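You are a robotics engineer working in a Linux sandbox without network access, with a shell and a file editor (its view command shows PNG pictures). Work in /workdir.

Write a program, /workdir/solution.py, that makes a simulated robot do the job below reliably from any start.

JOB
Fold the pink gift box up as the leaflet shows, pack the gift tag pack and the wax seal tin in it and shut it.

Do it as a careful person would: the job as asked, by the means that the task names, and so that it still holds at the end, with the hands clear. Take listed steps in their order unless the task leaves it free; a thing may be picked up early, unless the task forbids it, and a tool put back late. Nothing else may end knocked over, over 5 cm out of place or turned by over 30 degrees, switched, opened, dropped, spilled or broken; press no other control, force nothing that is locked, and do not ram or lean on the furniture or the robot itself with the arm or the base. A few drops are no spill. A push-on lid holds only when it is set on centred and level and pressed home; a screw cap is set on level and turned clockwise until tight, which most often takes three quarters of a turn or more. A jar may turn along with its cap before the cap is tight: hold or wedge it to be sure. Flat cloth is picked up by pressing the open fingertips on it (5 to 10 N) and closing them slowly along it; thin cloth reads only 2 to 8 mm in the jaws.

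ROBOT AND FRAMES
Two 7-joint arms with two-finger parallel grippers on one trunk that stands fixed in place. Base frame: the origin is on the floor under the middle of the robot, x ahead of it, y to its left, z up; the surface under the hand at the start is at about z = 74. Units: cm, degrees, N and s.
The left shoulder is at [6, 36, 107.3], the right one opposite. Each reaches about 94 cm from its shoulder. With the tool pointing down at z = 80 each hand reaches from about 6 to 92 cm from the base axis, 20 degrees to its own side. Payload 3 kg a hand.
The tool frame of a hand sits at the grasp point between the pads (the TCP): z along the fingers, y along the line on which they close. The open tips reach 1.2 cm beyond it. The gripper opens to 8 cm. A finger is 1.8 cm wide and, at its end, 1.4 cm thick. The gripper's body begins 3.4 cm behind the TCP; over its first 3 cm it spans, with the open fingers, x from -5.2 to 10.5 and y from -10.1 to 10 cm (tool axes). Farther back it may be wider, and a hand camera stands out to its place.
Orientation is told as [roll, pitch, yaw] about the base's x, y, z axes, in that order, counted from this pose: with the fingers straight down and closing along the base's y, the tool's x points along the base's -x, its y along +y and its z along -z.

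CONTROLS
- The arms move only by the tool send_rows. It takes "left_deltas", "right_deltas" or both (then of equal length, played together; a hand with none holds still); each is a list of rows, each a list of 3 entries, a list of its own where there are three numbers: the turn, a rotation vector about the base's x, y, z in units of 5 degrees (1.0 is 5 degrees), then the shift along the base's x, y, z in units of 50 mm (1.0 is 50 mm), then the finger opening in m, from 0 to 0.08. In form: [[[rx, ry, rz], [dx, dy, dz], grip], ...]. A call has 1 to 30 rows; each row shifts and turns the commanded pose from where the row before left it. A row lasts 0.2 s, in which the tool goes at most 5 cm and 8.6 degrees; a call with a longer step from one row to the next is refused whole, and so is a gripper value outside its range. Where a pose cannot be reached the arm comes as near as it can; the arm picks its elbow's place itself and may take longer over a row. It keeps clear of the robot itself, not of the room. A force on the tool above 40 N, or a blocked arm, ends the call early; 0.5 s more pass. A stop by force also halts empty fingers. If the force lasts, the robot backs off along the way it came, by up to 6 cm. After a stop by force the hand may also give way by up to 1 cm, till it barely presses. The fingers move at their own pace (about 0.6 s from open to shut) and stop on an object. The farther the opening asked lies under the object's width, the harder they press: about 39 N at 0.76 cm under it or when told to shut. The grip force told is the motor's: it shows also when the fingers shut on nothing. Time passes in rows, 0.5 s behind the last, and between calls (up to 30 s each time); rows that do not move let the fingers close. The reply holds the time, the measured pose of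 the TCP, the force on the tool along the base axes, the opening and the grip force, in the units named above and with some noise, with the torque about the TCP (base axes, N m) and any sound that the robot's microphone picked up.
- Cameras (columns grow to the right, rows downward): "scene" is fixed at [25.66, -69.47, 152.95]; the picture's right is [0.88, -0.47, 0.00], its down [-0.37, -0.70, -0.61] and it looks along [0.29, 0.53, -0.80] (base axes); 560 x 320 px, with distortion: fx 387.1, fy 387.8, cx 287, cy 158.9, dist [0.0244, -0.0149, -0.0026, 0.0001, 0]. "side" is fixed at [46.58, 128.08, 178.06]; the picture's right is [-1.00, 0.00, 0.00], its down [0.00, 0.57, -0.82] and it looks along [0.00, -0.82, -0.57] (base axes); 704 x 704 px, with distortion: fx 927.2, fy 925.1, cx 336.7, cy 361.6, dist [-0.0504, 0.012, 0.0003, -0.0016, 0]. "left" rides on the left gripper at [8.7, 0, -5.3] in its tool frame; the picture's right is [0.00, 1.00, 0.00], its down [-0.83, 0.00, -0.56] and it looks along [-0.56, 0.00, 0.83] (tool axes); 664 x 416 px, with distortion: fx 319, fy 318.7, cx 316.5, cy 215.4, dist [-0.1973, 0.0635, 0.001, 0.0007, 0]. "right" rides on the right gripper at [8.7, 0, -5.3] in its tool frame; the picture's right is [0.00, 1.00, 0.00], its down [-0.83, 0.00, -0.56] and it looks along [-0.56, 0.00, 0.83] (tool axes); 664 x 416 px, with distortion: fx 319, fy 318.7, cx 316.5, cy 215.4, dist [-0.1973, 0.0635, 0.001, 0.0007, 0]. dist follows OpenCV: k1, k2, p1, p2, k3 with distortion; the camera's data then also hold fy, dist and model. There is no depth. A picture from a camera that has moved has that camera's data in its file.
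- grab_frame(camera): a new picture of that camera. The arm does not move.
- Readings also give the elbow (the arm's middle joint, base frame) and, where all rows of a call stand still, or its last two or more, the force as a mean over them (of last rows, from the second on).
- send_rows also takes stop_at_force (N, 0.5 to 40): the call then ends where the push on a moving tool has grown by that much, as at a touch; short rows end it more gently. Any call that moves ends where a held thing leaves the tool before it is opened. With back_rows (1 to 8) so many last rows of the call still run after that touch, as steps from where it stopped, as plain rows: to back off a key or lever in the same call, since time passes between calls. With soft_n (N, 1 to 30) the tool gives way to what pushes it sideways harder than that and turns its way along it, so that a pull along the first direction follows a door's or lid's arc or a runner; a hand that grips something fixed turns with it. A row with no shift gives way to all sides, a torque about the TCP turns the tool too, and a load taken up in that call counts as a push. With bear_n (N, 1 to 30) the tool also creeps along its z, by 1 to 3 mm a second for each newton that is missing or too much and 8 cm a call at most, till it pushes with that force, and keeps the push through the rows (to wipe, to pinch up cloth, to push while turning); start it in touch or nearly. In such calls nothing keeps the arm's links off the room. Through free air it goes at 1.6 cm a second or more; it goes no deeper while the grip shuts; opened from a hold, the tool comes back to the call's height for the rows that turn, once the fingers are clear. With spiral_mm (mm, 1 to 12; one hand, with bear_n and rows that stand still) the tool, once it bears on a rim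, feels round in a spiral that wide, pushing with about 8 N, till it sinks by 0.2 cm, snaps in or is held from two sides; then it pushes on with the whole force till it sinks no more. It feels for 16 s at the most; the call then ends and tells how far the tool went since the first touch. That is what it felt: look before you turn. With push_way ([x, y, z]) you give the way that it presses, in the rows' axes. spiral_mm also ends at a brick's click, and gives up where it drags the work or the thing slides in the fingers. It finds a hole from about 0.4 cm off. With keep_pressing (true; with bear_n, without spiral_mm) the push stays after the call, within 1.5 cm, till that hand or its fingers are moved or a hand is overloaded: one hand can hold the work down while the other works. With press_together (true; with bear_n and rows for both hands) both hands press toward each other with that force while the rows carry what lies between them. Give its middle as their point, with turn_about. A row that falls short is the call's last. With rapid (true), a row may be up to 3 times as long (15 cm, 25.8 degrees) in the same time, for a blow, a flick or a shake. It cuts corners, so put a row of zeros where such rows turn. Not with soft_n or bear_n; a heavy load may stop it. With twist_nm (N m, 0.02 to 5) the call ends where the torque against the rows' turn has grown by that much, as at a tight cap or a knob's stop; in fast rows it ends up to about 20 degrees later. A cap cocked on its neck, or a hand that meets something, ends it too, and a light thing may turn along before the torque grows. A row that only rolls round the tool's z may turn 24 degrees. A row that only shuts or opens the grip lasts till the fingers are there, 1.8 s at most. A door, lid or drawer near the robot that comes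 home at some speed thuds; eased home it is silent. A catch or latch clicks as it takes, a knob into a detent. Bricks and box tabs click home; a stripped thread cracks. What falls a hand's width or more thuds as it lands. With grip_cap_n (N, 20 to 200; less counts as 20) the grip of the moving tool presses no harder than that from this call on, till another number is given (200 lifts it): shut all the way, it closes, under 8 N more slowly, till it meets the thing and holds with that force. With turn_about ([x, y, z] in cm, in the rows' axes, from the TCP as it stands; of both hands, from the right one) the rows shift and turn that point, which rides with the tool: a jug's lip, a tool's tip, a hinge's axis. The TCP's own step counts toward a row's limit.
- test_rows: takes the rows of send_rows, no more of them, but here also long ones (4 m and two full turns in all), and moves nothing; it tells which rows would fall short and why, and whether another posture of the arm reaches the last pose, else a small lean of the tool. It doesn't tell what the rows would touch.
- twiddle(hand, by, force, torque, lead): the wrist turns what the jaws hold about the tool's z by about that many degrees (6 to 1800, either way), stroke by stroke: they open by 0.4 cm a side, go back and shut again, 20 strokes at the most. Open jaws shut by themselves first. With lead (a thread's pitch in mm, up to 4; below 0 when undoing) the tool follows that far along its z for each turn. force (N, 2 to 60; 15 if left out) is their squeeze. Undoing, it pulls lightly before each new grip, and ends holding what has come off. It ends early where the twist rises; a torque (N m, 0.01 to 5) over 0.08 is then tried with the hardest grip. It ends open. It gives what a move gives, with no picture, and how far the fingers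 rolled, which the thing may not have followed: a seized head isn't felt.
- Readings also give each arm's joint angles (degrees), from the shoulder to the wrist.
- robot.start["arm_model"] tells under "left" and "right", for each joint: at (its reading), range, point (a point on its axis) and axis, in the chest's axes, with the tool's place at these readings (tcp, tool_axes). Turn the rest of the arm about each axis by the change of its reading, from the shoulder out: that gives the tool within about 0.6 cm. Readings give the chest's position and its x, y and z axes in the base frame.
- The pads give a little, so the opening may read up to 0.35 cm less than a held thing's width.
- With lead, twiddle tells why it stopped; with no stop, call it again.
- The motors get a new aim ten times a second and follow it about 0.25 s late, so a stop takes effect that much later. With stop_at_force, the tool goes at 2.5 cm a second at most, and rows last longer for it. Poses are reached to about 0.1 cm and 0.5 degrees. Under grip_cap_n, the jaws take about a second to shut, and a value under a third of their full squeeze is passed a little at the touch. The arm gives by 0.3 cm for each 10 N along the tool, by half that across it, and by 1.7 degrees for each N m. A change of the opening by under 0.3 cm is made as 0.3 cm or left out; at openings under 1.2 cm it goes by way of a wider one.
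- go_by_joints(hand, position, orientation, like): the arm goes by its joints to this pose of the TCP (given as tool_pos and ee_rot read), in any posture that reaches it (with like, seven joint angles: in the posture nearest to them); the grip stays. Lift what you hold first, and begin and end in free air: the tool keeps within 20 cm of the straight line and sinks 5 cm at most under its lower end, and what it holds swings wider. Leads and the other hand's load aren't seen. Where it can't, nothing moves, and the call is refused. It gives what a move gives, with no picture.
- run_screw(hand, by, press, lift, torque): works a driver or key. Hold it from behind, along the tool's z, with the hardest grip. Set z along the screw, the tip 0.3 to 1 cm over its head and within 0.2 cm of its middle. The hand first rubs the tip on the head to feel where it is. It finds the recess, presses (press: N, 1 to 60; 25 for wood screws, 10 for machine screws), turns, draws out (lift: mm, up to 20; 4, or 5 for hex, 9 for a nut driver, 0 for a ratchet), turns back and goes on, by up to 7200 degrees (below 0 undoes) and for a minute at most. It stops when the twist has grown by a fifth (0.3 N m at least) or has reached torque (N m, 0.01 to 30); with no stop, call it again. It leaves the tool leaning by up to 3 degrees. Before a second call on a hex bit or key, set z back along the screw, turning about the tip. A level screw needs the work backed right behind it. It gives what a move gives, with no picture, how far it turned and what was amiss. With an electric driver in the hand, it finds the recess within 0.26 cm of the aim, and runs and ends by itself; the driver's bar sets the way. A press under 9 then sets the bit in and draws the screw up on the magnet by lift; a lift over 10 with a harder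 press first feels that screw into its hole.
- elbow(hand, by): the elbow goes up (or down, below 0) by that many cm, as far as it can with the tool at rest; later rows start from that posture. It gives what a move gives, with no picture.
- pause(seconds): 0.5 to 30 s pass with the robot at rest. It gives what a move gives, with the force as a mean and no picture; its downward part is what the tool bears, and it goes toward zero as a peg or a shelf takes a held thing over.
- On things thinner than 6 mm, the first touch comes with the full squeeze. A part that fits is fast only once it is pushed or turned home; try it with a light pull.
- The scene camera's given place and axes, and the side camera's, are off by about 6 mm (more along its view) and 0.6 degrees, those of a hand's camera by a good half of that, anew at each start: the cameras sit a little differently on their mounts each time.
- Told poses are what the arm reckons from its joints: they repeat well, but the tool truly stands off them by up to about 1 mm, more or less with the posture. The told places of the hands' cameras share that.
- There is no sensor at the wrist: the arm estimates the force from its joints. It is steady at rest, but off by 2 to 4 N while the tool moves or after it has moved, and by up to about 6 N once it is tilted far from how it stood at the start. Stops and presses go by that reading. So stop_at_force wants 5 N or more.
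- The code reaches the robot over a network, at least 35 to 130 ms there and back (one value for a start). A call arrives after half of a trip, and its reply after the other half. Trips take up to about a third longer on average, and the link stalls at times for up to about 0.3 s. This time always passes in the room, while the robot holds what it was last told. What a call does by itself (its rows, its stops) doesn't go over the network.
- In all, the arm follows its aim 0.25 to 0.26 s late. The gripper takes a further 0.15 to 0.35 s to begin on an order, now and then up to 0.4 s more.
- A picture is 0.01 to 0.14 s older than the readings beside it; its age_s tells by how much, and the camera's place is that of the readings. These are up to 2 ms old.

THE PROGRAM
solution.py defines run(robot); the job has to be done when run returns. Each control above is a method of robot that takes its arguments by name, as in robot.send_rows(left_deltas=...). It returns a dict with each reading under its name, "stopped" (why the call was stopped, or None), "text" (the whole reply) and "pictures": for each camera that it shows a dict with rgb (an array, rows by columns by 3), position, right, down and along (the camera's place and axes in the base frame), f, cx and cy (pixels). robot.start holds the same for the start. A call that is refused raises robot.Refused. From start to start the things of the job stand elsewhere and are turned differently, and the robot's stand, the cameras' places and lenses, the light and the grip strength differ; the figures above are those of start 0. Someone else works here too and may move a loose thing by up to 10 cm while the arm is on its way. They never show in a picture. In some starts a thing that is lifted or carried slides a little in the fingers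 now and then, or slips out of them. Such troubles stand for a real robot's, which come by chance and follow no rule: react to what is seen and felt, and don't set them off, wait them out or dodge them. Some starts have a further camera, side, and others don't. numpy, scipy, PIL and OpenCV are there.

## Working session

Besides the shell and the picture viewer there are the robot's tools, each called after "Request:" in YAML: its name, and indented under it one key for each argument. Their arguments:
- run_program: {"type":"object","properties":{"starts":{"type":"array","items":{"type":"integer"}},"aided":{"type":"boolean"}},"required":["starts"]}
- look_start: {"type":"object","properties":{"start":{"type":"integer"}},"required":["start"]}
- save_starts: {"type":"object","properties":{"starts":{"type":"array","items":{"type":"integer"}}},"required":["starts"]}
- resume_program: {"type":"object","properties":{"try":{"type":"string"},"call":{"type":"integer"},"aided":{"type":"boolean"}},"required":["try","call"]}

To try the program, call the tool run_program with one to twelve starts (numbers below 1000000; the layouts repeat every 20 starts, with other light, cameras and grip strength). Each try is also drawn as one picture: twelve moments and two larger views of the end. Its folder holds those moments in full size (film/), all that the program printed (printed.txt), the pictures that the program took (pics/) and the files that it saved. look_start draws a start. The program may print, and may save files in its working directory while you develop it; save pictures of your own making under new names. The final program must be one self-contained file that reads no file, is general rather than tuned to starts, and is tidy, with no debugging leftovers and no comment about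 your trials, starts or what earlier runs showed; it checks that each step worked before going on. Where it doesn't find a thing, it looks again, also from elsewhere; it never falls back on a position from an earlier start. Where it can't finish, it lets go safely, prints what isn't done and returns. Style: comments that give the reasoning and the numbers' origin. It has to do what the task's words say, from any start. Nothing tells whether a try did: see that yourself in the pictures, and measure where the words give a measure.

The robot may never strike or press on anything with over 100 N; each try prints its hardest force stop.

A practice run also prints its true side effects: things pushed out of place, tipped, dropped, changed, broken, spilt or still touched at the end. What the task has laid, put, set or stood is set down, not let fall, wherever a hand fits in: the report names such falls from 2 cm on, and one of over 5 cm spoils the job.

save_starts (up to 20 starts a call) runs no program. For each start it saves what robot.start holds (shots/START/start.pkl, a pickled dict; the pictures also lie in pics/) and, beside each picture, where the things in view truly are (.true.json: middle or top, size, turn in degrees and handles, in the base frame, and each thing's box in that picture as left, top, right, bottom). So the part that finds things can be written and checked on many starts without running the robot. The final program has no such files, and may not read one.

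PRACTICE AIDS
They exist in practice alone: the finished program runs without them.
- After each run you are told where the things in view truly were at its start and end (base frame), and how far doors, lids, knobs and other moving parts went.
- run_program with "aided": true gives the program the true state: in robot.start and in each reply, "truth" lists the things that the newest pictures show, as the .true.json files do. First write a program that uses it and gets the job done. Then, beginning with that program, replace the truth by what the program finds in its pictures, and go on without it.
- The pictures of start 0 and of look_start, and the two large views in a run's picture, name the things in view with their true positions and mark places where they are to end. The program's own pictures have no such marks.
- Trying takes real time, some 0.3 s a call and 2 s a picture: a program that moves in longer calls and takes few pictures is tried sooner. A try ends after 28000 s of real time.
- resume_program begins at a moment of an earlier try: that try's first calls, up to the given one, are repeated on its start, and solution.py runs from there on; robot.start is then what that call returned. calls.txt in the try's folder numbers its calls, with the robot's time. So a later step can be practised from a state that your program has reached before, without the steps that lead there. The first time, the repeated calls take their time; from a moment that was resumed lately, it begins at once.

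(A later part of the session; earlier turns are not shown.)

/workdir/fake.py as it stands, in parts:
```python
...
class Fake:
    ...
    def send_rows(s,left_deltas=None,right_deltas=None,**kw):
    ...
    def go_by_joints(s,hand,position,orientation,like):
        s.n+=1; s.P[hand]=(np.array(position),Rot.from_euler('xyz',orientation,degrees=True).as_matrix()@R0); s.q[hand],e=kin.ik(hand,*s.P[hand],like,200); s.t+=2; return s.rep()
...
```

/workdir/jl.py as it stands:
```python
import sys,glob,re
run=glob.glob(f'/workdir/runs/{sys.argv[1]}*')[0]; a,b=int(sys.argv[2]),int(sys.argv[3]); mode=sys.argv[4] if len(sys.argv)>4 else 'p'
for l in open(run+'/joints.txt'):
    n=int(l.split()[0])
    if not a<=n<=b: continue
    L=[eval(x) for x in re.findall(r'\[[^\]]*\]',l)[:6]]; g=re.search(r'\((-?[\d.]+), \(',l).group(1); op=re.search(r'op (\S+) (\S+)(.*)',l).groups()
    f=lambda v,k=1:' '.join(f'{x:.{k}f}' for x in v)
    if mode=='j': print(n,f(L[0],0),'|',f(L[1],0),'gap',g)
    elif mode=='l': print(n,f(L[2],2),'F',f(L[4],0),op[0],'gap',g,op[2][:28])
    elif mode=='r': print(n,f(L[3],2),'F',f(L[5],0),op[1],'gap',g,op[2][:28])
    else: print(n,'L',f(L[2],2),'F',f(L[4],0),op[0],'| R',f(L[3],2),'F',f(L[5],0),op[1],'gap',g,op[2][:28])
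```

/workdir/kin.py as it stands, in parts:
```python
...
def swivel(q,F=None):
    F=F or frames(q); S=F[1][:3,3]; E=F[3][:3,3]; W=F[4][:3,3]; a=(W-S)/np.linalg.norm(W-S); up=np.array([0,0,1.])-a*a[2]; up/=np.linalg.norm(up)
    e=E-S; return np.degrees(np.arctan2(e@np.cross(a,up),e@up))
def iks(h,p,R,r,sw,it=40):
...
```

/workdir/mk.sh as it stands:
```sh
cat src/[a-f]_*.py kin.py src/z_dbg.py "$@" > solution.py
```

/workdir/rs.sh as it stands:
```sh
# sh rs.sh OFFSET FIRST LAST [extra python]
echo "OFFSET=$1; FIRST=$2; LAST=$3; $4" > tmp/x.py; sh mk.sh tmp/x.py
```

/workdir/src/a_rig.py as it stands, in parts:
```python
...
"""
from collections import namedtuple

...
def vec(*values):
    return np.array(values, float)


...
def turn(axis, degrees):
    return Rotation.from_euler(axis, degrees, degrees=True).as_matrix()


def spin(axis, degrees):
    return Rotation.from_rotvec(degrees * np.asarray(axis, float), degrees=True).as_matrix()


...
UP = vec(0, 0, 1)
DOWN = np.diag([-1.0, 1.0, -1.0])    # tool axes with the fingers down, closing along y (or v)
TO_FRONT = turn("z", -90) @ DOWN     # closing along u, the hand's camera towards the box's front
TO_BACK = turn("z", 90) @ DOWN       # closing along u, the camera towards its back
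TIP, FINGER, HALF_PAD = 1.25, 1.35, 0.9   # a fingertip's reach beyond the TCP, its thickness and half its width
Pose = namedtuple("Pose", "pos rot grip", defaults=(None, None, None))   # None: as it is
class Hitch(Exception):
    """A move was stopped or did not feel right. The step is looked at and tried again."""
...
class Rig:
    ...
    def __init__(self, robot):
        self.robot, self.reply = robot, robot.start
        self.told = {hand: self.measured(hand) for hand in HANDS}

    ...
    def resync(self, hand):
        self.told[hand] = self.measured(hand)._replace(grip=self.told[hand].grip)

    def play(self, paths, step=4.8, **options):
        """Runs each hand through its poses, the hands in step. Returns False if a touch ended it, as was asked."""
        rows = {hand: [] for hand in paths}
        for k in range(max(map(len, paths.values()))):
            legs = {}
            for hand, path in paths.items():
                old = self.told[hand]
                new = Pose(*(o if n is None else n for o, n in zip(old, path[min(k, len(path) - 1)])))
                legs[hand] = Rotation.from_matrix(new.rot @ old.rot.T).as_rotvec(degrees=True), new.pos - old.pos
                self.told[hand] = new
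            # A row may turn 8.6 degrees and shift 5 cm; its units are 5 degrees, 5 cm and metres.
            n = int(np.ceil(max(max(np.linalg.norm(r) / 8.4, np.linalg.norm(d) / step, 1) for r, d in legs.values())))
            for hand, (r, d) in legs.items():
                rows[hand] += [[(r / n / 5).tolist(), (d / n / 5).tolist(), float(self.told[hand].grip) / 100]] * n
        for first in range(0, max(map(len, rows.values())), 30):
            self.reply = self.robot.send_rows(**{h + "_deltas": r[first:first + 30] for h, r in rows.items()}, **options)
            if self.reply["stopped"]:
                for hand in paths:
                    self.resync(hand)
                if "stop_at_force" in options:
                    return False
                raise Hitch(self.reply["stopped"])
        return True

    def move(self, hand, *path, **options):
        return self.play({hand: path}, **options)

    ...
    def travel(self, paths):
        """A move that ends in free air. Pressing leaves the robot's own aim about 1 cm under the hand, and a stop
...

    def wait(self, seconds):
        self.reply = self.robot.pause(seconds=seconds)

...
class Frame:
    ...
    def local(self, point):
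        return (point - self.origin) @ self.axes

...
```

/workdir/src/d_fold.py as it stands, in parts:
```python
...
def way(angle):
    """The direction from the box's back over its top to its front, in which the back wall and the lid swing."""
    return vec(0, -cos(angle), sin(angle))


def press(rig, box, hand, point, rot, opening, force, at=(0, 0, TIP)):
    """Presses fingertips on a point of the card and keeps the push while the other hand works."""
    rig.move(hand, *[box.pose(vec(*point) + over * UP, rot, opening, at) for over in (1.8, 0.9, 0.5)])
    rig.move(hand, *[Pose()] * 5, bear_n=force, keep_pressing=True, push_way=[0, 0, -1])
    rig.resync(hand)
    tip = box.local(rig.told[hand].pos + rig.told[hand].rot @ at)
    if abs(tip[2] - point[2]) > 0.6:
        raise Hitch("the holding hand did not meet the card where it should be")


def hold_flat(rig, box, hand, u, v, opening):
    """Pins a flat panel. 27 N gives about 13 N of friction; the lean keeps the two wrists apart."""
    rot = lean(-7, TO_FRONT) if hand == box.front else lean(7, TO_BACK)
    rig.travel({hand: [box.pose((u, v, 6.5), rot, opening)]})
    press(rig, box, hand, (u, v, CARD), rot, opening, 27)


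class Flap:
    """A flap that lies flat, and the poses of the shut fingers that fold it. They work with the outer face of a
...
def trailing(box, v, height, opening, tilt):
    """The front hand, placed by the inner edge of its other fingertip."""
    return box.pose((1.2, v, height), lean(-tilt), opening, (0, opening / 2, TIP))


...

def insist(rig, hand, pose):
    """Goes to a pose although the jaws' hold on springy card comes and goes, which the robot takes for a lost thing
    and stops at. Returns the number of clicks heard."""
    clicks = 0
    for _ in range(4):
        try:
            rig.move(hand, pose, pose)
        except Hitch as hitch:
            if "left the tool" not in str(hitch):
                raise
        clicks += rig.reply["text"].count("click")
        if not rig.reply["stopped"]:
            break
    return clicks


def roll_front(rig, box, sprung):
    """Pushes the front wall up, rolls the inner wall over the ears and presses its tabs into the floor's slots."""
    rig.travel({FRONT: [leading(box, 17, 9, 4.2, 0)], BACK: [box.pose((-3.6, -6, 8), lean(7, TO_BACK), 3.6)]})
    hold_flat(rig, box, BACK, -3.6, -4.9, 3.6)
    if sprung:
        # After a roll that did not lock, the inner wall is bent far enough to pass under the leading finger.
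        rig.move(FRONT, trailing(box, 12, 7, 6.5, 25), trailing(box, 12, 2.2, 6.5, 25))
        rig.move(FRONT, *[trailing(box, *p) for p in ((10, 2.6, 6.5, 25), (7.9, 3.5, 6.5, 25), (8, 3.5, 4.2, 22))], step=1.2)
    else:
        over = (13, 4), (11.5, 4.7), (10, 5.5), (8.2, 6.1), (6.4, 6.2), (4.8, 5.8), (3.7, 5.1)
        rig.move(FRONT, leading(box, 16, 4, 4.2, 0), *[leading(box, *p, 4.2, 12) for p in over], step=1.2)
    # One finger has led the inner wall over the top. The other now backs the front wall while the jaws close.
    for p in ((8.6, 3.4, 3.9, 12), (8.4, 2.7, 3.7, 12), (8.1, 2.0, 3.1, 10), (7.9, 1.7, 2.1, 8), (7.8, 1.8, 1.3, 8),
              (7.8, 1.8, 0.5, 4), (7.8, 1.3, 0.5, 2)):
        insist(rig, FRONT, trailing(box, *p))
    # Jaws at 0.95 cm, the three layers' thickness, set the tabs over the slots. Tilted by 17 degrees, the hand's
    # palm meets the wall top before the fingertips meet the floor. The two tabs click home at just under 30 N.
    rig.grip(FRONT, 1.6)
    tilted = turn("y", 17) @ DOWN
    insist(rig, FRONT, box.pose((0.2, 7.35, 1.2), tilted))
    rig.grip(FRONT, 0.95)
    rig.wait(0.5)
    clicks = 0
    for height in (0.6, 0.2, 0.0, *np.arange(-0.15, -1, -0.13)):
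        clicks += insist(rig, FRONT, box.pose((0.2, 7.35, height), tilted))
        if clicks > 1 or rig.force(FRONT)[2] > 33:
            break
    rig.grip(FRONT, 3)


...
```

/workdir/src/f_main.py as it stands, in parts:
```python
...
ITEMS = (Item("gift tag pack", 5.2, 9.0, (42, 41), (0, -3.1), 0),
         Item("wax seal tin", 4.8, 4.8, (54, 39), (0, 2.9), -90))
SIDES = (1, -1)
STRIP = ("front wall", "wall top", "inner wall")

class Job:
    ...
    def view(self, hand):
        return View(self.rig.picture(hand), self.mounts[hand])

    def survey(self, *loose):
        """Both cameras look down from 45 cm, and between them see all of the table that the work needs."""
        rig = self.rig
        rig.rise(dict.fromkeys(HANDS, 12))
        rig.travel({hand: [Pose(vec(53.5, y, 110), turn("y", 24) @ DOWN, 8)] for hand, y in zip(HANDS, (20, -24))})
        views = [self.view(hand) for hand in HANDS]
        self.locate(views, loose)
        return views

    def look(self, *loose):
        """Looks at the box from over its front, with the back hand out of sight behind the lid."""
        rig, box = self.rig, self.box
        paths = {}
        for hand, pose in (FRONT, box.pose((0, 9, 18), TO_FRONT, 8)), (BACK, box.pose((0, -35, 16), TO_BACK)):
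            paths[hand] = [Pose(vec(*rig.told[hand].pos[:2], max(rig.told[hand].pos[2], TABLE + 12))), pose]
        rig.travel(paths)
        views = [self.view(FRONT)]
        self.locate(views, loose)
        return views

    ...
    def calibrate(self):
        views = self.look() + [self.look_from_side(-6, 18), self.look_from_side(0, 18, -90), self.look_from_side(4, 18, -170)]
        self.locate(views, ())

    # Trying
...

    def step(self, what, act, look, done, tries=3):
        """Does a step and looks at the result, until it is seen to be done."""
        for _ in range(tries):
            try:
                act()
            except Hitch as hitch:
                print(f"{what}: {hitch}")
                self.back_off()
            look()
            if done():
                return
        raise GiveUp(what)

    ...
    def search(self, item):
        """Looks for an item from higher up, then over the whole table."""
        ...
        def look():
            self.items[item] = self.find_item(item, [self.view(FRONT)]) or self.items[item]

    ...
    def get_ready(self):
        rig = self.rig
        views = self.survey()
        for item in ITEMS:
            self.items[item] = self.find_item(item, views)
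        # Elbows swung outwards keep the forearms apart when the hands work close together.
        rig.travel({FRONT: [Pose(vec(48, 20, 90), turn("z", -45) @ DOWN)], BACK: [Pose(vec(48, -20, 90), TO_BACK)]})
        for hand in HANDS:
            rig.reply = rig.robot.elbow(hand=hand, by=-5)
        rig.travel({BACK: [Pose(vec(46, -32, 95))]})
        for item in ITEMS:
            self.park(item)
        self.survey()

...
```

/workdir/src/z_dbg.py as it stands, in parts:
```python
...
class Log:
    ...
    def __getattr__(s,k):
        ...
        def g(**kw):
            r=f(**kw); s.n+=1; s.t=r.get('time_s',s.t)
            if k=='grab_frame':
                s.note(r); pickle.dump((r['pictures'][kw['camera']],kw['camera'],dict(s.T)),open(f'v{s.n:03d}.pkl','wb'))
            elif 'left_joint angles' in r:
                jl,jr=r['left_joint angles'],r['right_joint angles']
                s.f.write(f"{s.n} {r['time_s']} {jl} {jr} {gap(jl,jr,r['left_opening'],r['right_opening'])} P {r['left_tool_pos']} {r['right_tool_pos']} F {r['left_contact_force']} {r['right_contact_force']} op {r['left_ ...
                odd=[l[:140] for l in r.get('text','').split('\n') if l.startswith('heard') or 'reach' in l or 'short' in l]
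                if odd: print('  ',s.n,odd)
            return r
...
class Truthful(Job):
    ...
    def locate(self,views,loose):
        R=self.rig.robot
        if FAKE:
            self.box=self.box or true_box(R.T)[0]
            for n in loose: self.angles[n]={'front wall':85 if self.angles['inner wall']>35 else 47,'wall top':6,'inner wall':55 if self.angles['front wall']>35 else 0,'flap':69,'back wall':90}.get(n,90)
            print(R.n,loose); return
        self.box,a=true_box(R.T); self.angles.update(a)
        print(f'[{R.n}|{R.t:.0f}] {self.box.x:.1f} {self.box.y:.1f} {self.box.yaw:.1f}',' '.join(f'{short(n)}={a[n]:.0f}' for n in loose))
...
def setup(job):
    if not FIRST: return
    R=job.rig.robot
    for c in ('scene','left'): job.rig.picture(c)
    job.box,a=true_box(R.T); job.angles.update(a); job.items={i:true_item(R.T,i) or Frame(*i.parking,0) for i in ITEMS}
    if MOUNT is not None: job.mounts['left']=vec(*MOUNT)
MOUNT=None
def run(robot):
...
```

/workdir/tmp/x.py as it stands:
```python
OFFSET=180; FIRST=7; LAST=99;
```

Request:
resume_program:
  try: "054_start0"
  call: 180
  aided: true

```text
start 0: the program ran to its end; ended at 559 s after 175 calls; force stops 5, the hardest at 42 N; side effects: none; picture: runs/058_start0/film.png
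truly, at the start (base frame, cm): pink gift box middle [47.1, -14.0, 74.1], turned 153.0 degrees; gift tag pack middle [41.9, 14.2, 74.8], turned -21.0 degrees; pink gift box inside top [47.0, -14.2, 74.3], turned 153.0 degrees; wax seal tin middle [53.1, 13.0, 74.8], turned -76.0 degrees; pink gift box left back ear middle [51.9, -27.4, 74.1], turned to 0.0 degrees (shut 90.0, open 0.0); pink gift box left side middle [56.3, -18.7, 74.1], turned to 0.0 degrees (shut 90.0, open 0.0); pink gift box left lid wing middle [46.7, -35.6, 74.1], turned to 0.0 degrees (shut 90.0, open 0.0); pink gift box back wall middle [42.7, -22.8, 74.1], turned to -0.0 degrees (shut 90.0, open 0.0); pink gift box left front ear middle [60.8, -9.7, 74.1], turned to -0.0 degrees (shut 90.0, open 0.0); pink gift box lid middle [38.5, -31.1, 74.1], turned to 0.0 degrees (shut 90.0, open 0.0); pink gift box front wall middle [51.6, -5.3, 74.1], turned to -0.0 degrees (shut 90.0, open 0.0); roller handle middle [69.0, -46.1, 76.5], turned -90.0 degrees; pink gift box wall top middle [52.7, -3.0, 74.1], turned to -0.0 degrees (shut 90.0, open 0.0); iron type holder middle [69.0, 4.0, 75.0], turned -90.0 degrees; pink gift box right back ear middle [33.5, -18.1, 74.1], turned to 0.0 degrees (shut 90.0, open 0.0); pink gift box inner wall middle [53.8, -0.9, 74.1], turned to 0.0 degrees (shut 90.0, open 0.0)
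truly, at the end (base frame, cm): pink gift box middle [43.2, 19.0, 74.2], turned -180.0 degrees; gift tag pack middle [42.1, 40.9, 74.8], turned 90.0 degrees; pink gift box inside top [43.2, 18.9, 74.3], turned -180.0 degrees; wax seal tin middle [54.0, 39.0, 74.8], turned -76.0 degrees; pink gift box wall top middle [43.2, 26.4, 78.5], turned to 79.6 degrees (shut 90.0, open 0.0); pink gift box inner wall middle [43.2, 26.0, 76.5], turned to 99.3 degrees (shut 90.0, open 0.0); pink gift box front wall middle [43.2, 26.7, 76.3], turned to 89.4 degrees (shut 90.0, open 0.0); pink gift box lid flap middle [43.2, -7.8, 75.8], turned to 69.0 degrees (shut 90.0, open 0.0); pink gift box left front ear middle [48.6, 26.4, 76.3], turned to 89.5 degrees (shut 90.0, open 0.0); pink gift box right front ear middle [37.7, 26.4, 76.4], turned to 89.5 degrees (shut 90.0, open 0.0); pink gift box left side middle [51.3, 19.1, 76.3], turned to 89.3 degrees (shut 90.0, open 0.0); pink gift box right side middle [35.0, 19.0, 76.3], turned to 88.6 degrees (shut 90.0, open 0.0); pink gift box left lid wing middle [50.8, -0.3, 75.8], turned to 92.8 degrees (shut 90.0, open 0.0); pink gift box lid middle [43.2, -0.1, 74.2], turned to 0.1 degrees (shut 90.0, open 0.0); pink gift box left back ear middle [48.9, 11.7, 76.3], turned to 88.2 degrees (shut 90.0, open 0.0); pink gift box right back ear middle [37.4, 11.3, 76.4], turned to 79.6 degrees (shut 90.0, open 0.0)
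truly, parts that move: pink gift box left back ear turns from 90 (shut) to 0 (open) degrees: 0 at the start, -14.8 to 156.2 on the way, 88.2 at the end; pink gift box left side turns from 90 (shut) to 0 (open) degrees: 0 at the start, 0 to 89.4 on the way, 89.3 at the end; pink gift box left lid wing turns from 90 (shut) to 0 (open) degrees: 0 at the start, 0 to 162.7 on the way, 92.8 at the end; pink gift box back wall turns from 90 (shut) to 0 (open) degrees: -0 at the start, -0.2 to 0.6 on the way, -0.1 at the end; pink gift box left front ear turns from 90 (shut) to 0 (open) degrees: -0 at the start, -0 to 90.4 on the way, 89.5 at the end; pink gift box lid turns from 90 (shut) to 0 (open) degrees: 0 at the start, -0.6 to 0.2 on the way, 0.1 at the end; pink gift box front wall turns from 90 (shut) to 0 (open) degrees: -0 at the start, -0 to 90.6 on the way, 89.4 at the end; pink gift box wall top turns from 90 (shut) to 0 (open) degrees: -0 at the start, -0 to 80.1 on the way, 79.6 at the end
e commanded pose is now the measured one
[236|364] 41.0 5.1 -3.7 FW=52 WT=38 IW=71
   256 ['heard: click, click']
[261|400] 41.0 5.2 -3.7 FW=89 WT=79 IW=100
== 8 back_ears 261
   272 ['right hand out of reach, approached as far as the arm can: row 14 (row 14: the arm would meet the other arm; short by 0.9 cm and 0.0 degrees']
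   276 ['right hand out of reach, approached as far as the arm can: row 1 (row 1: the arm would meet the other arm; short by 0.6 cm and 0.0 degrees)']
[279|432] 40.8 6.2 -7.2 be+=88 be-=80
== 9 move_along 279
[287|442] 43.0 19.0 0.0 
== 10 lid_flaps 287
folding the lid's wings and flap in: stopped in row 3 (left hand): the force on the tool passed its limit at 40 N (the readings are from after the stop); the commanded pose is now the measured one
[295|452] 43.0 19.0 0.0 w+=0 w-=0 FL=1
   312 ['right hand out of reach, approached as far as the arm can: row 1 (row 1: the arm would meet the other arm; short by 1.8 cm and 0.0 degrees)']
   313 ['right hand out of reach, approached as far as the arm can: row 1 (row 1: the arm would meet the other arm; short by 1.6 cm and 0.0 degrees)']
   315 ['right hand out of reach, approached as far as the arm can: row 2 (row 2: the arm would meet the other arm; short by 2.6 cm and 0.0 degrees)']
   319 ['right hand out of reach, approached as far as the arm can: row 1 (row 1: the arm would meet the other arm; short by 1.5 cm and 1.0 degrees)']
folding the lid's wings and flap in: stopped in row 3 (right hand): the force on the tool passed its limit at 40 N (the readings are from after the stop); the commanded pose is now the measured one
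[325|502] 43.2 19.0 0.0 w+=93 w-=0 FL=1
   331 ['right hand out of reach, approached as far as the arm can: row 1 (row 1: the arm would meet the other arm; short by 1.6 cm and 0.0 degrees)']
   332 ['right hand out of reach, approached as far as the arm can: row 1 (row 1: the arm would meet the other arm; short by 1.6 cm and 0.0 degrees)']
   334 ['right hand out of reach, approached as far as the arm can: row 2 (row 2: the arm would meet the other arm; short by 2.8 cm and 0.0 degrees)']
   337 ['right hand out of reach, approached as far as the arm can: row 4 (row 4: the arm would meet the other arm; short by 0.7 cm and 0.0 degrees)']
   339 ['right hand out of reach, approached as far as the arm can: row 3 (row 3: the arm would meet the other arm; short by 1.2 cm and 0.0 degrees)']
[355|559] 43.2 19.0 0.0 w+=93 w-=0 FL=69
GAVE UP folding the lid's wings and flap in
```

```bash
cd /workdir; head -c 700 runs/058_start0/printed.txt; python jl.py 058 192 235 l | grep -B2 stopped; echo; python jl.py 058 245 257 l; echo; python jl.py 058 262 276; python jl.py 058 288 292;  for n in 264 272 290 299 312 331; do python jl.py 058 $n $n j; done
```

```text
== 7 lock_front 182
locking the inner wall: stopped in row 1 (left hand): the held thing left the tool; the commanded pose is now the measured one
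[204|323] 40.9 4.1 -6.2 FW=52 WT=32 IW=71
locking the inner wall: stopped in row 2 (left hand): the force on the tool passed its limit at 42 N (the readings are from after the stop); the commanded pose is now the measured one
[236|364] 41.0 5.1 -3.7 FW=52 WT=38 IW=71
   256 ['heard: click, click']
[261|400] 41.0 5.2 -3.7 FW=89 WT=79 IW=100
== 8 back_ears 261
   272 ['right hand out of reach, approached as far as the arm can: row 14 (row 14: the arm would meet the other arm; short by 0.9 cm and 0.0 degrees']
   276 ['right hand out of reach, approa196 42.97 11.20 77.04 F -2 -3 2 1.62 gap 0.1  
197 42.33 11.16 76.36 F -0 -4 -1 1.61 gap -0.0  
198 42.32 11.32 76.37 F 2 -1 -1 1.03 gap 0.2  stopped in row 1 (left hand
--
227 42.41 11.34 75.87 F -9 6 30 1.12 gap -0.0  
228 42.42 11.34 75.86 F -10 7 33 1.12 gap -0.1  
229 42.56 11.27 75.87 F 1 -1 3 0.97 gap -0.0  stopped in row 2 (left hand
230 42.57 11.26 75.97 F 0 -2 2 3.48 gap -0.0  
231 42.53 11.28 87.17 F 1 -2 -2 3.46 gap 1.6  
232 42.35 11.23 87.24 F -1 -3 2 3.46 gap 0.3  stopped in row 3 (left hand

245 42.64 11.89 77.59 F 0 -4 0 3.1 gap -0.1  
246 42.67 12.17 77.22 F 0 -1 2 2.13 gap 0.0  
247 42.67 12.53 77.12 F 3 -1 -2 1.25 gap 0.2  
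248 42.66 12.55 77.10 F 2 -7 -0 0.95 gap 0.4  
249 42.67 12.54 77.08 F -4 -2 12 0.9 gap 0.4  
250 42.63 12.48 77.09 F 2 -4 -2 1.62 gap 0.3  
251 41.98 12.48 76.49 F -0 -4 -2 1.61 gap -0.5  
252 42.00 12.60 76.48 F -2 -2 0 0.89 gap -0.4  
253 42.05 12.60 76.51 F 0 2 2 0.9 gap -0.4  
254 42.05 12.60 76.03 F -4 2 6 0.95 gap -0.3  
255 42.05 12.58 75.95 F -4 4 14 0.98 gap -0.2  
256 42.05 12.55 75.82 F 2 -0 1 1.04 gap -0.1  stopped in row 2 (left hand
257 42.07 12.52 75.79 F -7 6 21 1.03 gap 0.0  

262 L 41.55 12.59 83.21 F 1 -1 -0 0.0 | R 40.21 -7.76 83.27 F 0 -1 1 4.46 gap 9.0  
263 L 41.54 12.59 80.35 F 1 -2 -1 0.0 | R 40.19 -7.79 83.27 F 0 -1 1 4.46 gap 9.3  
264 L 41.55 12.47 79.89 F -6 0 19 0.0 | R 40.16 -7.79 83.28 F 0 -1 1 4.46 gap 9.3  
265 L 41.56 12.47 79.89 F -6 -0 19 0.0 | R 55.47 -4.75 81.72 F 0 -3 -2 4.46 gap 10.3  
266 L 41.59 12.47 79.89 F -5 -0 19 0.0 | R 48.33 -0.31 76.82 F -2 -0 1 4.47 gap 4.5  
267 L 41.60 12.47 79.89 F -5 0 19 0.0 | R 48.30 -0.32 76.84 F -2 0 1 1.78 gap 4.5  
268 L 41.60 12.48 79.88 F -4 -1 21 0.0 | R 48.30 -0.33 76.84 F -1 -0 1 1.77 gap 4.5  
269 L 41.61 12.48 79.88 F -4 -1 21 0.0 | R 48.25 -0.34 76.78 F -1 -0 1 4.48 gap 4.5  
270 L 41.62 12.48 79.88 F -5 -1 20 0.0 | R 48.35 -4.80 81.80 F -0 -0 0 4.47 gap 8.2  
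271 L 41.63 12.48 79.88 F -5 -1 20 0.0 | R 25.43 -2.82 81.75 F 3 -2 0 4.47 gap 3.6  
272 L 41.65 12.49 79.88 F -5 -1 20 0.0 | R 33.23 -0.78 76.75 F 1 -1 -2 4.48 gap 0.3  
273 L 41.65 12.49 79.88 F -5 -1 20 0.0 | R 33.22 -0.80 76.76 F 1 -1 -2 1.8 gap 0.3  
274 L 41.70 12.52 79.87 F -4 -1 20 0.0 | R 33.22 -0.80 76.76 F 1 -1 -2 1.79 gap 0.3  
275 L 41.70 12.52 79.87 F -4 -1 20 0.0 | R 33.19 -0.81 76.77 F 0 -1 -2 4.49 gap 0.3  
276 L 41.71 12.52 79.87 F -4 -1 19 0.0 | R 32.99 -0.75 76.78 F 0 -2 -2 4.5 gap 0.2  
288 L 43.01 3.16 84.34 F 1 -2 -0 3.01 | R 52.05 -10.00 83.35 F 0 -1 0 0.0 gap 5.4  
289 L 43.03 3.13 81.80 F -0 -3 -1 3.01 | R 51.98 -10.05 83.31 F 0 -1 1 0.0 gap 5.4  
290 L 43.02 3.06 76.08 F -0 -2 -1 3.01 | R 51.97 -10.05 83.32 F 0 -1 2 0.0 gap 6.5  
291 L 43.02 3.05 75.62 F 1 -3 -1 3.01 | R 51.97 -10.04 83.31 F 0 -1 2 0.0 gap 6.3  stopped in row 3 (left hand
292 L 43.05 3.07 87.20 F -0 -1 -1 3.01 | R 51.98 -10.04 83.30 F -0 -1 1 0.0 gap 5.5  
264 30 15 6 151 24 11 -82 | -37 36 69 143 -60 40 -5 gap 9.3
272 30 15 6 151 24 11 -82 | -12 43 54 139 -72 36 15 gap 0.3
290 33 28 8 138 8 10 -58 | -31 40 59 128 -54 43 -24 gap 6.5
299 34 29 8 138 9 9 -59 | -30 38 57 128 -52 41 -26 gap 6.5
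312 33 29 8 138 9 9 -59 | -27 25 63 152 -55 27 -4 gap 0.6
331 34 29 7 138 9 9 -59 | -8 15 48 154 -35 20 -17 gap 0.5
```

```bash
cd /workdir; python - <<'E'
import kin,re,glob,numpy as np
def show(run,ns):
    for l in open(glob.glob(f'runs/{run}*')[0]+'/joints.txt'):
        n=int(l.split()[0])
        if n in ns:
            L=[np.array(eval(x)) for x in re.findall(r'\[[^\]]*\]',l)[:2]]; g=re.search(r'\((-?[\d.]+), \(',l).group(1)
            print(run,n,'L',L[0].round().astype(int),round(kin.swivel(L[0])),'R',L[1].round().astype(int),round(kin.swivel(L[1])),g)
show('054',[3,6,7,9,20,32,38,52,60,65,69,72,74,76,80,92,97,102,119,124,145,155,161])
show('058',[184,203,260,264,278,282,286,290,312]); show('045',[2,8,12,20]); show('048',[3,12]); show('052',[3,12,30])
E
python jl.py 058 316 321 r
```

```text
054 6 L [-69  30  86 144 -46  44   8] 30 R [ 11   1  10 147   0  32 -69] 0 25.7
054 7 L [-69  30  86 144 -46  44   8] 30 R [-69  31  86 144 -47  45 -36] 31 26.4
054 9 L [-69  30  86 144 -46  44   8] 30 R [-104   41  107  150  -50   56  -48] 41 38.2
054 20 L [-102   17   85  160  -43   25   23] 17 R [-104   41  107  150  -50   56  -48] 41 57.1
054 32 L [-53  18  77 105  -7  93  28] 20 R [-60  12  77 108  -4  92  20] 13 22.9
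054 38 L [-20  44  65 131 -60  46 -29] 39 R [-19  32  29 142 -59  11   1] 16 7.6
054 60 L [-112   59  119  144  -50   80  -52] 59 R [  1  37  46 135 -58  30   4] 26 27.4
054 65 L [-51  16  74 105  -6  93  26] 18 R [-62  16  81 107  -7  93  23] 18 22.7
054 69 L [-72  24 103 148 -35  44 -31] 24 R [-106   45  104  158  -58   54  -43] 44 31.9
054 72 L [-73   9 119 147 -12  38  56] 8 R [-106   45  104  158  -58   54  -43] 44 19.4
054 74 L [-69  -6 112 139   8  40 -54] -5 R [-106   45  104  158  -58   54  -43] 44 23.0
054 76 L [ -87  -11  126  132   13   42 -140] -9 R [-106   45  104  158  -58   54  -43] 44 19.3
054 80 L [ -94  -32  143  140   73   24 -106] -19 R [-26  49  61 118 -59  51 -20] 41 5.3
054 92 L [-37 -16  73 148  25  39 -74] -15 R [-106   43  104  158  -56   52  -44] 42 29.4
054 97 L [-24  24  46 138 -36  30 -40] 17 R [-20  53  54 118 -59  47 -18] 41 7.4
054 102 L [ -7  37  35 128 -46  28 -25] 21 R [-20  53  54 119 -59  47 -18] 41 -0.3
054 119 L [-28 -13  63 148  19  39 -70] -12 R [-105   48  103  158  -60   56  -42] 47 30.9
054 124 L [-85 -12 112 155  30  23  -1] -11 R [-20  52  53 131 -76  34   1] 41 9.9
054 145 L [-64  38  97 144 -49  54 -20] 38 R [-106   47  104  158  -60   56  -42] 46 31.9
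054 155 L [-24 -11  59 148  14  39 -66] -9 R [-106   47  104  158  -60   56  -42] 46 31.1
054 161 L [-18  28  41 146 -36  10  55] 18 R [-20  48  52 136 -78  30   6] 38 1.9
058 184 L [-45   9  58 155 -21  21  26] 7 R [-22  38  61 140 -65  30   8] 33 10.6
058 203 L [  3  -8  31 150   7  37 -68] -4 R [-112   52  109  165  -61   58  -32] 49 31.8
058 260 L [ 32  -8   0 152   0  37 -62] 0 R [-108   49  108  162  -60   56  -34] 47 32.0
058 264 L [ 30  15   6 151  24  11 -82] 1 R [-37  36  69 143 -60  40  -5] 34 9.3
058 278 L [ 31  -8   1 152   0  37 -62] 0 R [-109   45  110  163  -57   53  -35] 43 31.9
058 282 L [ 31  28   2 132  -2  20 -63] 1 R [-109   45  110  163  -57   54  -35] 43 25.2
058 286 L [ 16 -15  -4 159  -2  37 -76] 1 R [-72  31  96 149 -46  46 -28] 31 29.8
058 290 L [ 33  28   8 138   8  10 -58] 4 R [-31  40  59 128 -54  43 -24] 33 6.5
058 312 L [ 33  29   8 138   9   9 -59] 4 R [-27  25  63 152 -55  27  -4] 23 0.6
045 2 L [-28  60  59 129 -82  42   0] 50 R [ -7  34  42 145 -69  24   8] 23 1.0
045 8 L [-28  60  59 129 -82  41   0] 50 R [ -9  30  46 148 -64  23   5] 22 1.8
045 20 L [-28  60  59 129 -82  41   0] 50 R [-19  40  41 132 -60  29 -18] 26 4.4
048 3 L [-28  60  59 129 -81  42   0] 50 R [ -3  34  28 132 -44  23  62] 16 0.5
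052 3 L [-99  70  62 156 -66  32 -64] 67 R [ 25  42  32 109  44   7 -88] 21 8.0
316 32.61 -6.69 75.46 F 1 -3 4 0.0 gap 0.6  
317 32.50 -6.70 75.48 F 2 -1 1 0.0 gap 0.6  stopped in row 6 (right han
318 32.29 -6.65 75.49 F 1 -1 3 0.0 gap 0.5  stopped in row 7 (right han
319 32.31 -6.66 75.49 F -2 -1 5 0.0 gap 0.6  
320 30.38 -6.69 75.24 F 0 -1 2 0.0 gap 0.4  stopped in row 3 (right han
321 30.39 -6.67 75.24 F 2 0 -1 0.0 gap 0.4  stopped in row 1 (right han
```

```bash
cd /workdir; python - <<'E'
exec(open('src/a_rig.py').read())
import kin
for h,p,R,sw in [('left',(53.5,20,110),turn('y',24)@DOWN,35),('right',(53.5,-24,110),turn('y',24)@DOWN,35),('left',(42,12,93.25),TO_FRONT,42),('left',(43,28,93.25),TO_FRONT,42),('left',(46,12,93.25),TO_FRONT,42),('right',(42,-32,91.25),TO_BACK,42),('right',(43,-16,91.25),TO_BACK,42)]:
    q,e=kin.iks(h,p,R,[-64,38,97,144,-49,54,-20],sw,300); print(h,p,q.round(),round(e,2))
E
python - <<'E'
s=open('/workdir/src/a_rig.py').read()
a=s.index('    def play'); b=s.index('    def move')
s=s[:a]+'''    def play(self, paths, step=4.8, carrying=False, **options):
        """Runs each hand through its poses, the hands in step. Returns False if a touch ended it, as was asked."""
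        rows, poses = {hand: [] for hand in paths}, {hand: [] for hand in paths}
        for k in range(max(map(len, paths.values()))):
            legs = {}
            for hand, path in paths.items():
                old = self.told[hand]
                new = Pose(*(o if n is None else n for o, n in zip(old, path[min(k, len(path) - 1)])))
                legs[hand] = old, Rotation.from_matrix(new.rot @ old.rot.T).as_rotvec(degrees=True), new.pos - old.pos
                self.told[hand] = new
            # A row may turn 8.6 degrees and shift 5 cm; its units are 5 degrees, 5 cm and metres.
            n = int(np.ceil(max(max(np.linalg.norm(r) / 8.4, np.linalg.norm(d) / step, 1) for _, r, d in legs.values())))
            for hand, (old, r, d) in legs.items():
                grip = float(self.told[hand].grip)
                rows[hand] += [[(r / n / 5).tolist(), (d / n / 5).tolist(), grip / 100]] * n
                poses[hand] += [Pose(old.pos + d * i / n, spin(r, i / n) @ old.rot, grip) for i in range(1, n + 1)]
        for first in range(0, max(map(len, rows.values())), 30):
            self.reply = self.robot.send_rows(**{h + "_deltas": r[first:first + 30] for h, r in rows.items()}, **options)
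            self.clicks += self.reply["text"].count("click")
            why = self.reply["stopped"]
            if not why:
                continue
            for hand in paths:
                self.resync(hand)
            if "left the tool" in why and not carrying:
                # The jaws' hold on springy card comes and goes, which the robot takes for a lost thing.
                row = re.search(r"row (\\d+)", why)
                rest = first + (int(row.group(1)) - 1 if row else 0)
                return self.play({hand: poses[hand][rest:] for hand in paths}, **options)
            if "stop_at_force" in options:
                return False
            raise Hitch(why.split(";")[0])
        return True

'''+s[b:]
s=s.replace("self.robot, self.reply = robot, robot.start","self.robot, self.reply, self.clicks = robot, robot.start, 0")
s=s.replace("from collections import namedtuple","import re\nfrom collections import namedtuple")
s=s.replace('''    def wait(self''','''    def elbows_out(self, hands, like):
        """The arms choose their elbows' places and over time draw them in, where the forearms are in each other's
        way. An elbow that is swung out shows in the second joint; `like` is such a posture for the pose at hand."""
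        for hand in hands:
            if self.reply[hand + "_joint angles"][1] < like[1] - 12:
                pose = self.told[hand]
                angles = Rotation.from_matrix(pose.rot @ DOWN).as_euler("xyz", degrees=True)
                try:
                    self.reply = self.robot.go_by_joints(hand=hand, position=pose.pos.tolist(),
                                                         orientation=angles.tolist(), like=like)
                except self.robot.Refused:
                    continue
                self.resync(hand)

    def wait(self''')
open('/workdir/src/a_rig.py','w').write(s)
s=open('/workdir/src/d_fold.py').read()
a=s.index('def insist'); b=s.index('def roll_front'); s=s[:a]+s[b:]
s=s.replace("insist(rig, FRONT, trailing(box, *p))","rig.move(FRONT, trailing(box, *p), trailing(box, *p))")
s=s.replace("insist(rig, FRONT, box.pose((0.2, 7.35, 1.2), tilted))","rig.move(FRONT, box.pose((0.2, 7.35, 1.2), tilted))")
s=s.replace('''    clicks = 0
    for height''','''    rig.clicks = 0
    for height''').replace("clicks += insist(rig, FRONT, box.pose((0.2, 7.35, height), tilted))","rig.move(FRONT, box.pose((0.2, 7.35, height), tilted))").replace("if clicks > 1","if rig.clicks > 1")
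s=s.replace("rig.grip(FRONT, 0.95)","rig.grip(FRONT, 0.86)")
a=s.index('def press'); b=s.index('def hold_flat')
s=s[:a]+'''def press(rig, box, hand, point, rot, opening, force, at=(0, 0, TIP)):
    """Presses fingertips on a point of the card and keeps the push while the other hand works. A hard touch can
    trip the force limit, so the last millimetres are slow, and a trip only starts the press anew."""
    for last in (False, False, True):
        try:
            rig.move(hand, *[box.pose(vec(*point) + over * UP, rot, opening, at) for over in (1.8, 0.9, 0.45, 0.2, 0.05, -0.1)])
            rig.move(hand, *[Pose()] * 5, bear_n=force, keep_pressing=True, push_way=[0, 0, -1])
            break
        except Hitch:
            if last:
                raise
    rig.resync(hand)
    tip = box.local(rig.told[hand].pos + rig.told[hand].rot @ at)
    if abs(tip[2] - point[2]) > 0.6:
        raise Hitch("the holding hand did not meet the card where it should be")


'''+s[b:]
open('/workdir/src/d_fold.py','w').write(s)
E
```

```text
left (53.5, 20, 110) [-57.  31.  87. 104. -18.  95.  37.] 0.0
right (53.5, -24, 110) [-64.  31.  90. 106. -19.  96.  33.] 0.0
left (42, 12, 93.25) [-65.  42.  97. 145. -53.  55. -19.] 0.0
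left (43, 28, 93.25) [-100.   43.  107.  155.  -53.   55.  -40.] 0.0
left (46, 12, 93.25) [-60.  41.  91. 139. -53.  56. -22.] 0.01
right (42, -32, 91.25) [-106.   43.  105.  158.  -57.   52.  -44.] 0.0
right (43, -16, 91.25) [-70.  42.  95. 148. -56.  53. -22.] 0.01
```

```bash
cd /workdir; python - <<'E'
s=open('src/f_main.py').read()
s=s.replace('''        views = [self.view(hand) for hand in HANDS]
''','''        rig.elbows_out(HANDS, SURVEY_POSTURE)
        views = [self.view(hand) for hand in HANDS]
''')
s=s.replace('''        rig.travel(paths)
        views = [self.view(FRONT)]''','''        rig.travel(paths)
        rig.elbows_out(HANDS, LOOK_POSTURE)
        views = [self.view(FRONT)]''')
a=s.index("        # Elbows swung outwards"); b=s.index("        for item in ITEMS:\n            self.park")
s=s[:a]+s[b:]
s=s.replace('''STRIP = (''','''# Joint angles for the two looking poses with the elbow swung out by about 40 degrees (worked out from the arm model).
SURVEY_POSTURE, LOOK_POSTURE = [-60, 31, 88, 105, -18, 95, 35], [-82, 43, 101, 151, -54, 54, -30]
STRIP = (''')
s=s.replace("done, tries=3)","done, tries=4)")
s=s.replace("                     step=3)","                     step=3, carrying=True)")
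s=s.replace('''        self.locate(views, ())''','''        self.locate(views, ())
        self.look()''')
open('src/f_main.py','w').write(s)
s=open('src/z_dbg.py').read()
s=s.replace("    if MOUNT is","    if FIRST>2 and RELOOK: job.look()\n    if MOUNT is").replace("MOUNT=None","MOUNT=None; RELOOK=True")
s=s.replace("odd=[l[:140] for l in","odd=[l[:10]+l[-75:] if len(l)>85 else l for l in")
open('src/z_dbg.py','w').write(s)
E
sh rs.sh 155 7 99
```

```text
(no output)
```

Request:
resume_program:
  try: "054_start0"
  call: 155
  aided: true

```text
start 0: the program ran to its end; ended at 544 s after 176 calls; force stops 2, the hardest at 40 N; side effects: none; picture: runs/059_start0/film.png
truly, at the start (base frame, cm): pink gift box middle [47.1, -14.0, 74.1], turned 153.0 degrees; gift tag pack middle [41.9, 14.2, 74.8], turned -21.0 degrees; pink gift box inside top [47.0, -14.2, 74.3], turned 153.0 degrees; wax seal tin middle [53.1, 13.0, 74.8], turned -76.0 degrees; pink gift box left back ear middle [51.9, -27.4, 74.1], turned to 0.0 degrees (shut 90.0, open 0.0); pink gift box left side middle [56.3, -18.7, 74.1], turned to 0.0 degrees (shut 90.0, open 0.0); pink gift box left lid wing middle [46.7, -35.6, 74.1], turned to 0.0 degrees (shut 90.0, open 0.0); pink gift box back wall middle [42.7, -22.8, 74.1], turned to -0.0 degrees (shut 90.0, open 0.0); pink gift box left front ear middle [60.8, -9.7, 74.1], turned to -0.0 degrees (shut 90.0, open 0.0); pink gift box lid middle [38.5, -31.1, 74.1], turned to 0.0 degrees (shut 90.0, open 0.0); pink gift box front wall middle [51.6, -5.3, 74.1], turned to -0.0 degrees (shut 90.0, open 0.0); roller handle middle [69.0, -46.1, 76.5], turned -90.0 degrees; pink gift box wall top middle [52.7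, -3.0, 74.1], turned to -0.0 degrees (shut 90.0, open 0.0); iron type holder middle [69.0, 4.0, 75.0], turned -90.0 degrees; pink gift box right back ear middle [33.5, -18.1, 74.1], turned to 0.0 degrees (shut 90.0, open 0.0); pink gift box inner wall middle [53.8, -0.9, 74.1], turned to 0.0 degrees (shut 90.0, open 0.0)
truly, at the end (base frame, cm): pink gift box middle [43.0, 22.3, 74.1], turned -174.0 degrees; gift tag pack middle [42.1, 40.9, 74.8], turned 90.0 degrees; pink gift box inside top [43.1, 22.1, 74.3], turned -174.0 degrees; wax seal tin middle [54.0, 39.0, 74.8], turned -76.0 degrees; pink gift box lid flap middle [45.8, -2.7, 82.1], turned to 68.7 degrees (shut 90.0, open 0.0); pink gift box wall top middle [42.2, 29.6, 78.5], turned to 76.9 degrees (shut 90.0, open 0.0); pink gift box inner wall middle [42.3, 29.2, 76.5], turned to 101.9 degrees (shut 90.0, open 0.0); pink gift box front wall middle [42.2, 29.9, 76.3], turned to 89.5 degrees (shut 90.0, open 0.0); pink gift box left front ear middle [47.7, 30.2, 76.3], turned to 89.6 degrees (shut 90.0, open 0.0); pink gift box right front ear middle [36.8, 29.0, 76.4], turned to 89.5 degrees (shut 90.0, open 0.0); pink gift box left side middle [51.2, 23.2, 76.3], turned to 89.4 degrees (shut 90.0, open 0.0); pink gift box right side middle [34.9, 21.4, 76.3], turned to 88.6 degrees (shut 90.0, open 0.0); pink gift box lid middle [45.0, 3.9, 77.8], turned to 7.4 degrees (shut 90.0, open 0.0); pink gift box right lid wing middle [37.4, 3.4, 79.4], turned to 92.8 degrees (shut 90.0, open 0.0); pink gift box left lid wing middle [52.6, 5.0, 79.4], turned to 93.4 degrees (shut 90.0, open 0.0); pink gift box left back ear middle [49.5, 15.6, 76.3], turned to 88.8 degrees (shut 90.0, open 0.0)
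truly, parts that move: pink gift box left back ear turns from 90 (shut) to 0 (open) degrees: 0 at the start, -46.6 to 157.6 on the way, 88.8 at the end; pink gift box left side turns from 90 (shut) to 0 (open) degrees: 0 at the start, 0 to 151.4 on the way, 89.4 at the end; pink gift box left lid wing turns from 90 (shut) to 0 (open) degrees: 0 at the start, 0 to 163.7 on the way, 93.4 at the end; pink gift box back wall turns from 90 (shut) to 0 (open) degrees: -0 at the start, -0.7 to 82.1 on the way, 11.6 at the end; pink gift box left front ear turns from 90 (shut) to 0 (open) degrees: -0 at the start, -46.7 to 156.7 on the way, 89.6 at the end; pink gift box lid turns from 90 (shut) to 0 (open) degrees: 0 at the start, -0.3 to 16.8 on the way, 7.4 at the end; pink gift box front wall turns from 90 (shut) to 0 (open) degrees: -0 at the start, -0.1 to 90.7 on the way, 89.5 at the end; pink gift box wall top turns from 90 (shut) to 0 (open) degrees: -0 at the start, -0 to 80.9 on the way, 76.9 at the end
[160|258] 42.1 2.2 0.0 
== 7 lock_front 160
[186|295] 42.0 3.5 -1.4 FW=52 WT=35 IW=70
   209 ['heard: click, click']
[213|330] 42.0 3.6 -1.1 FW=89 WT=79 IW=100
== 8 back_ears 213
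[231|362] 42.0 3.5 -1.1 be+=89 be-=90
== 9 move_along 231
[239|372] 43.1 19.1 0.0 
== 10 lid_flaps 239
[281|456] 43.1 19.0 0.0 w+=94 w-=93 FL=68
== 11 back_wall 281
[296|485] 43.2 18.8 0.0 BW=-0 LID=5
folding the back wall up: the holding hand did not meet the card where it should be
[305|499] 43.0 21.1 4.3 BW=-0 LID=4
[320|527] 43.1 21.3 5.9 BW=-0 LID=7
folding the back wall up: stopped in row 1 (left hand): the force on the tool passed its limit at 40 N (the readings are from after the stop)
[331|544] 43.0 22.3 6.2 BW=-0 LID=7
GAVE UP folding the back wall up
```

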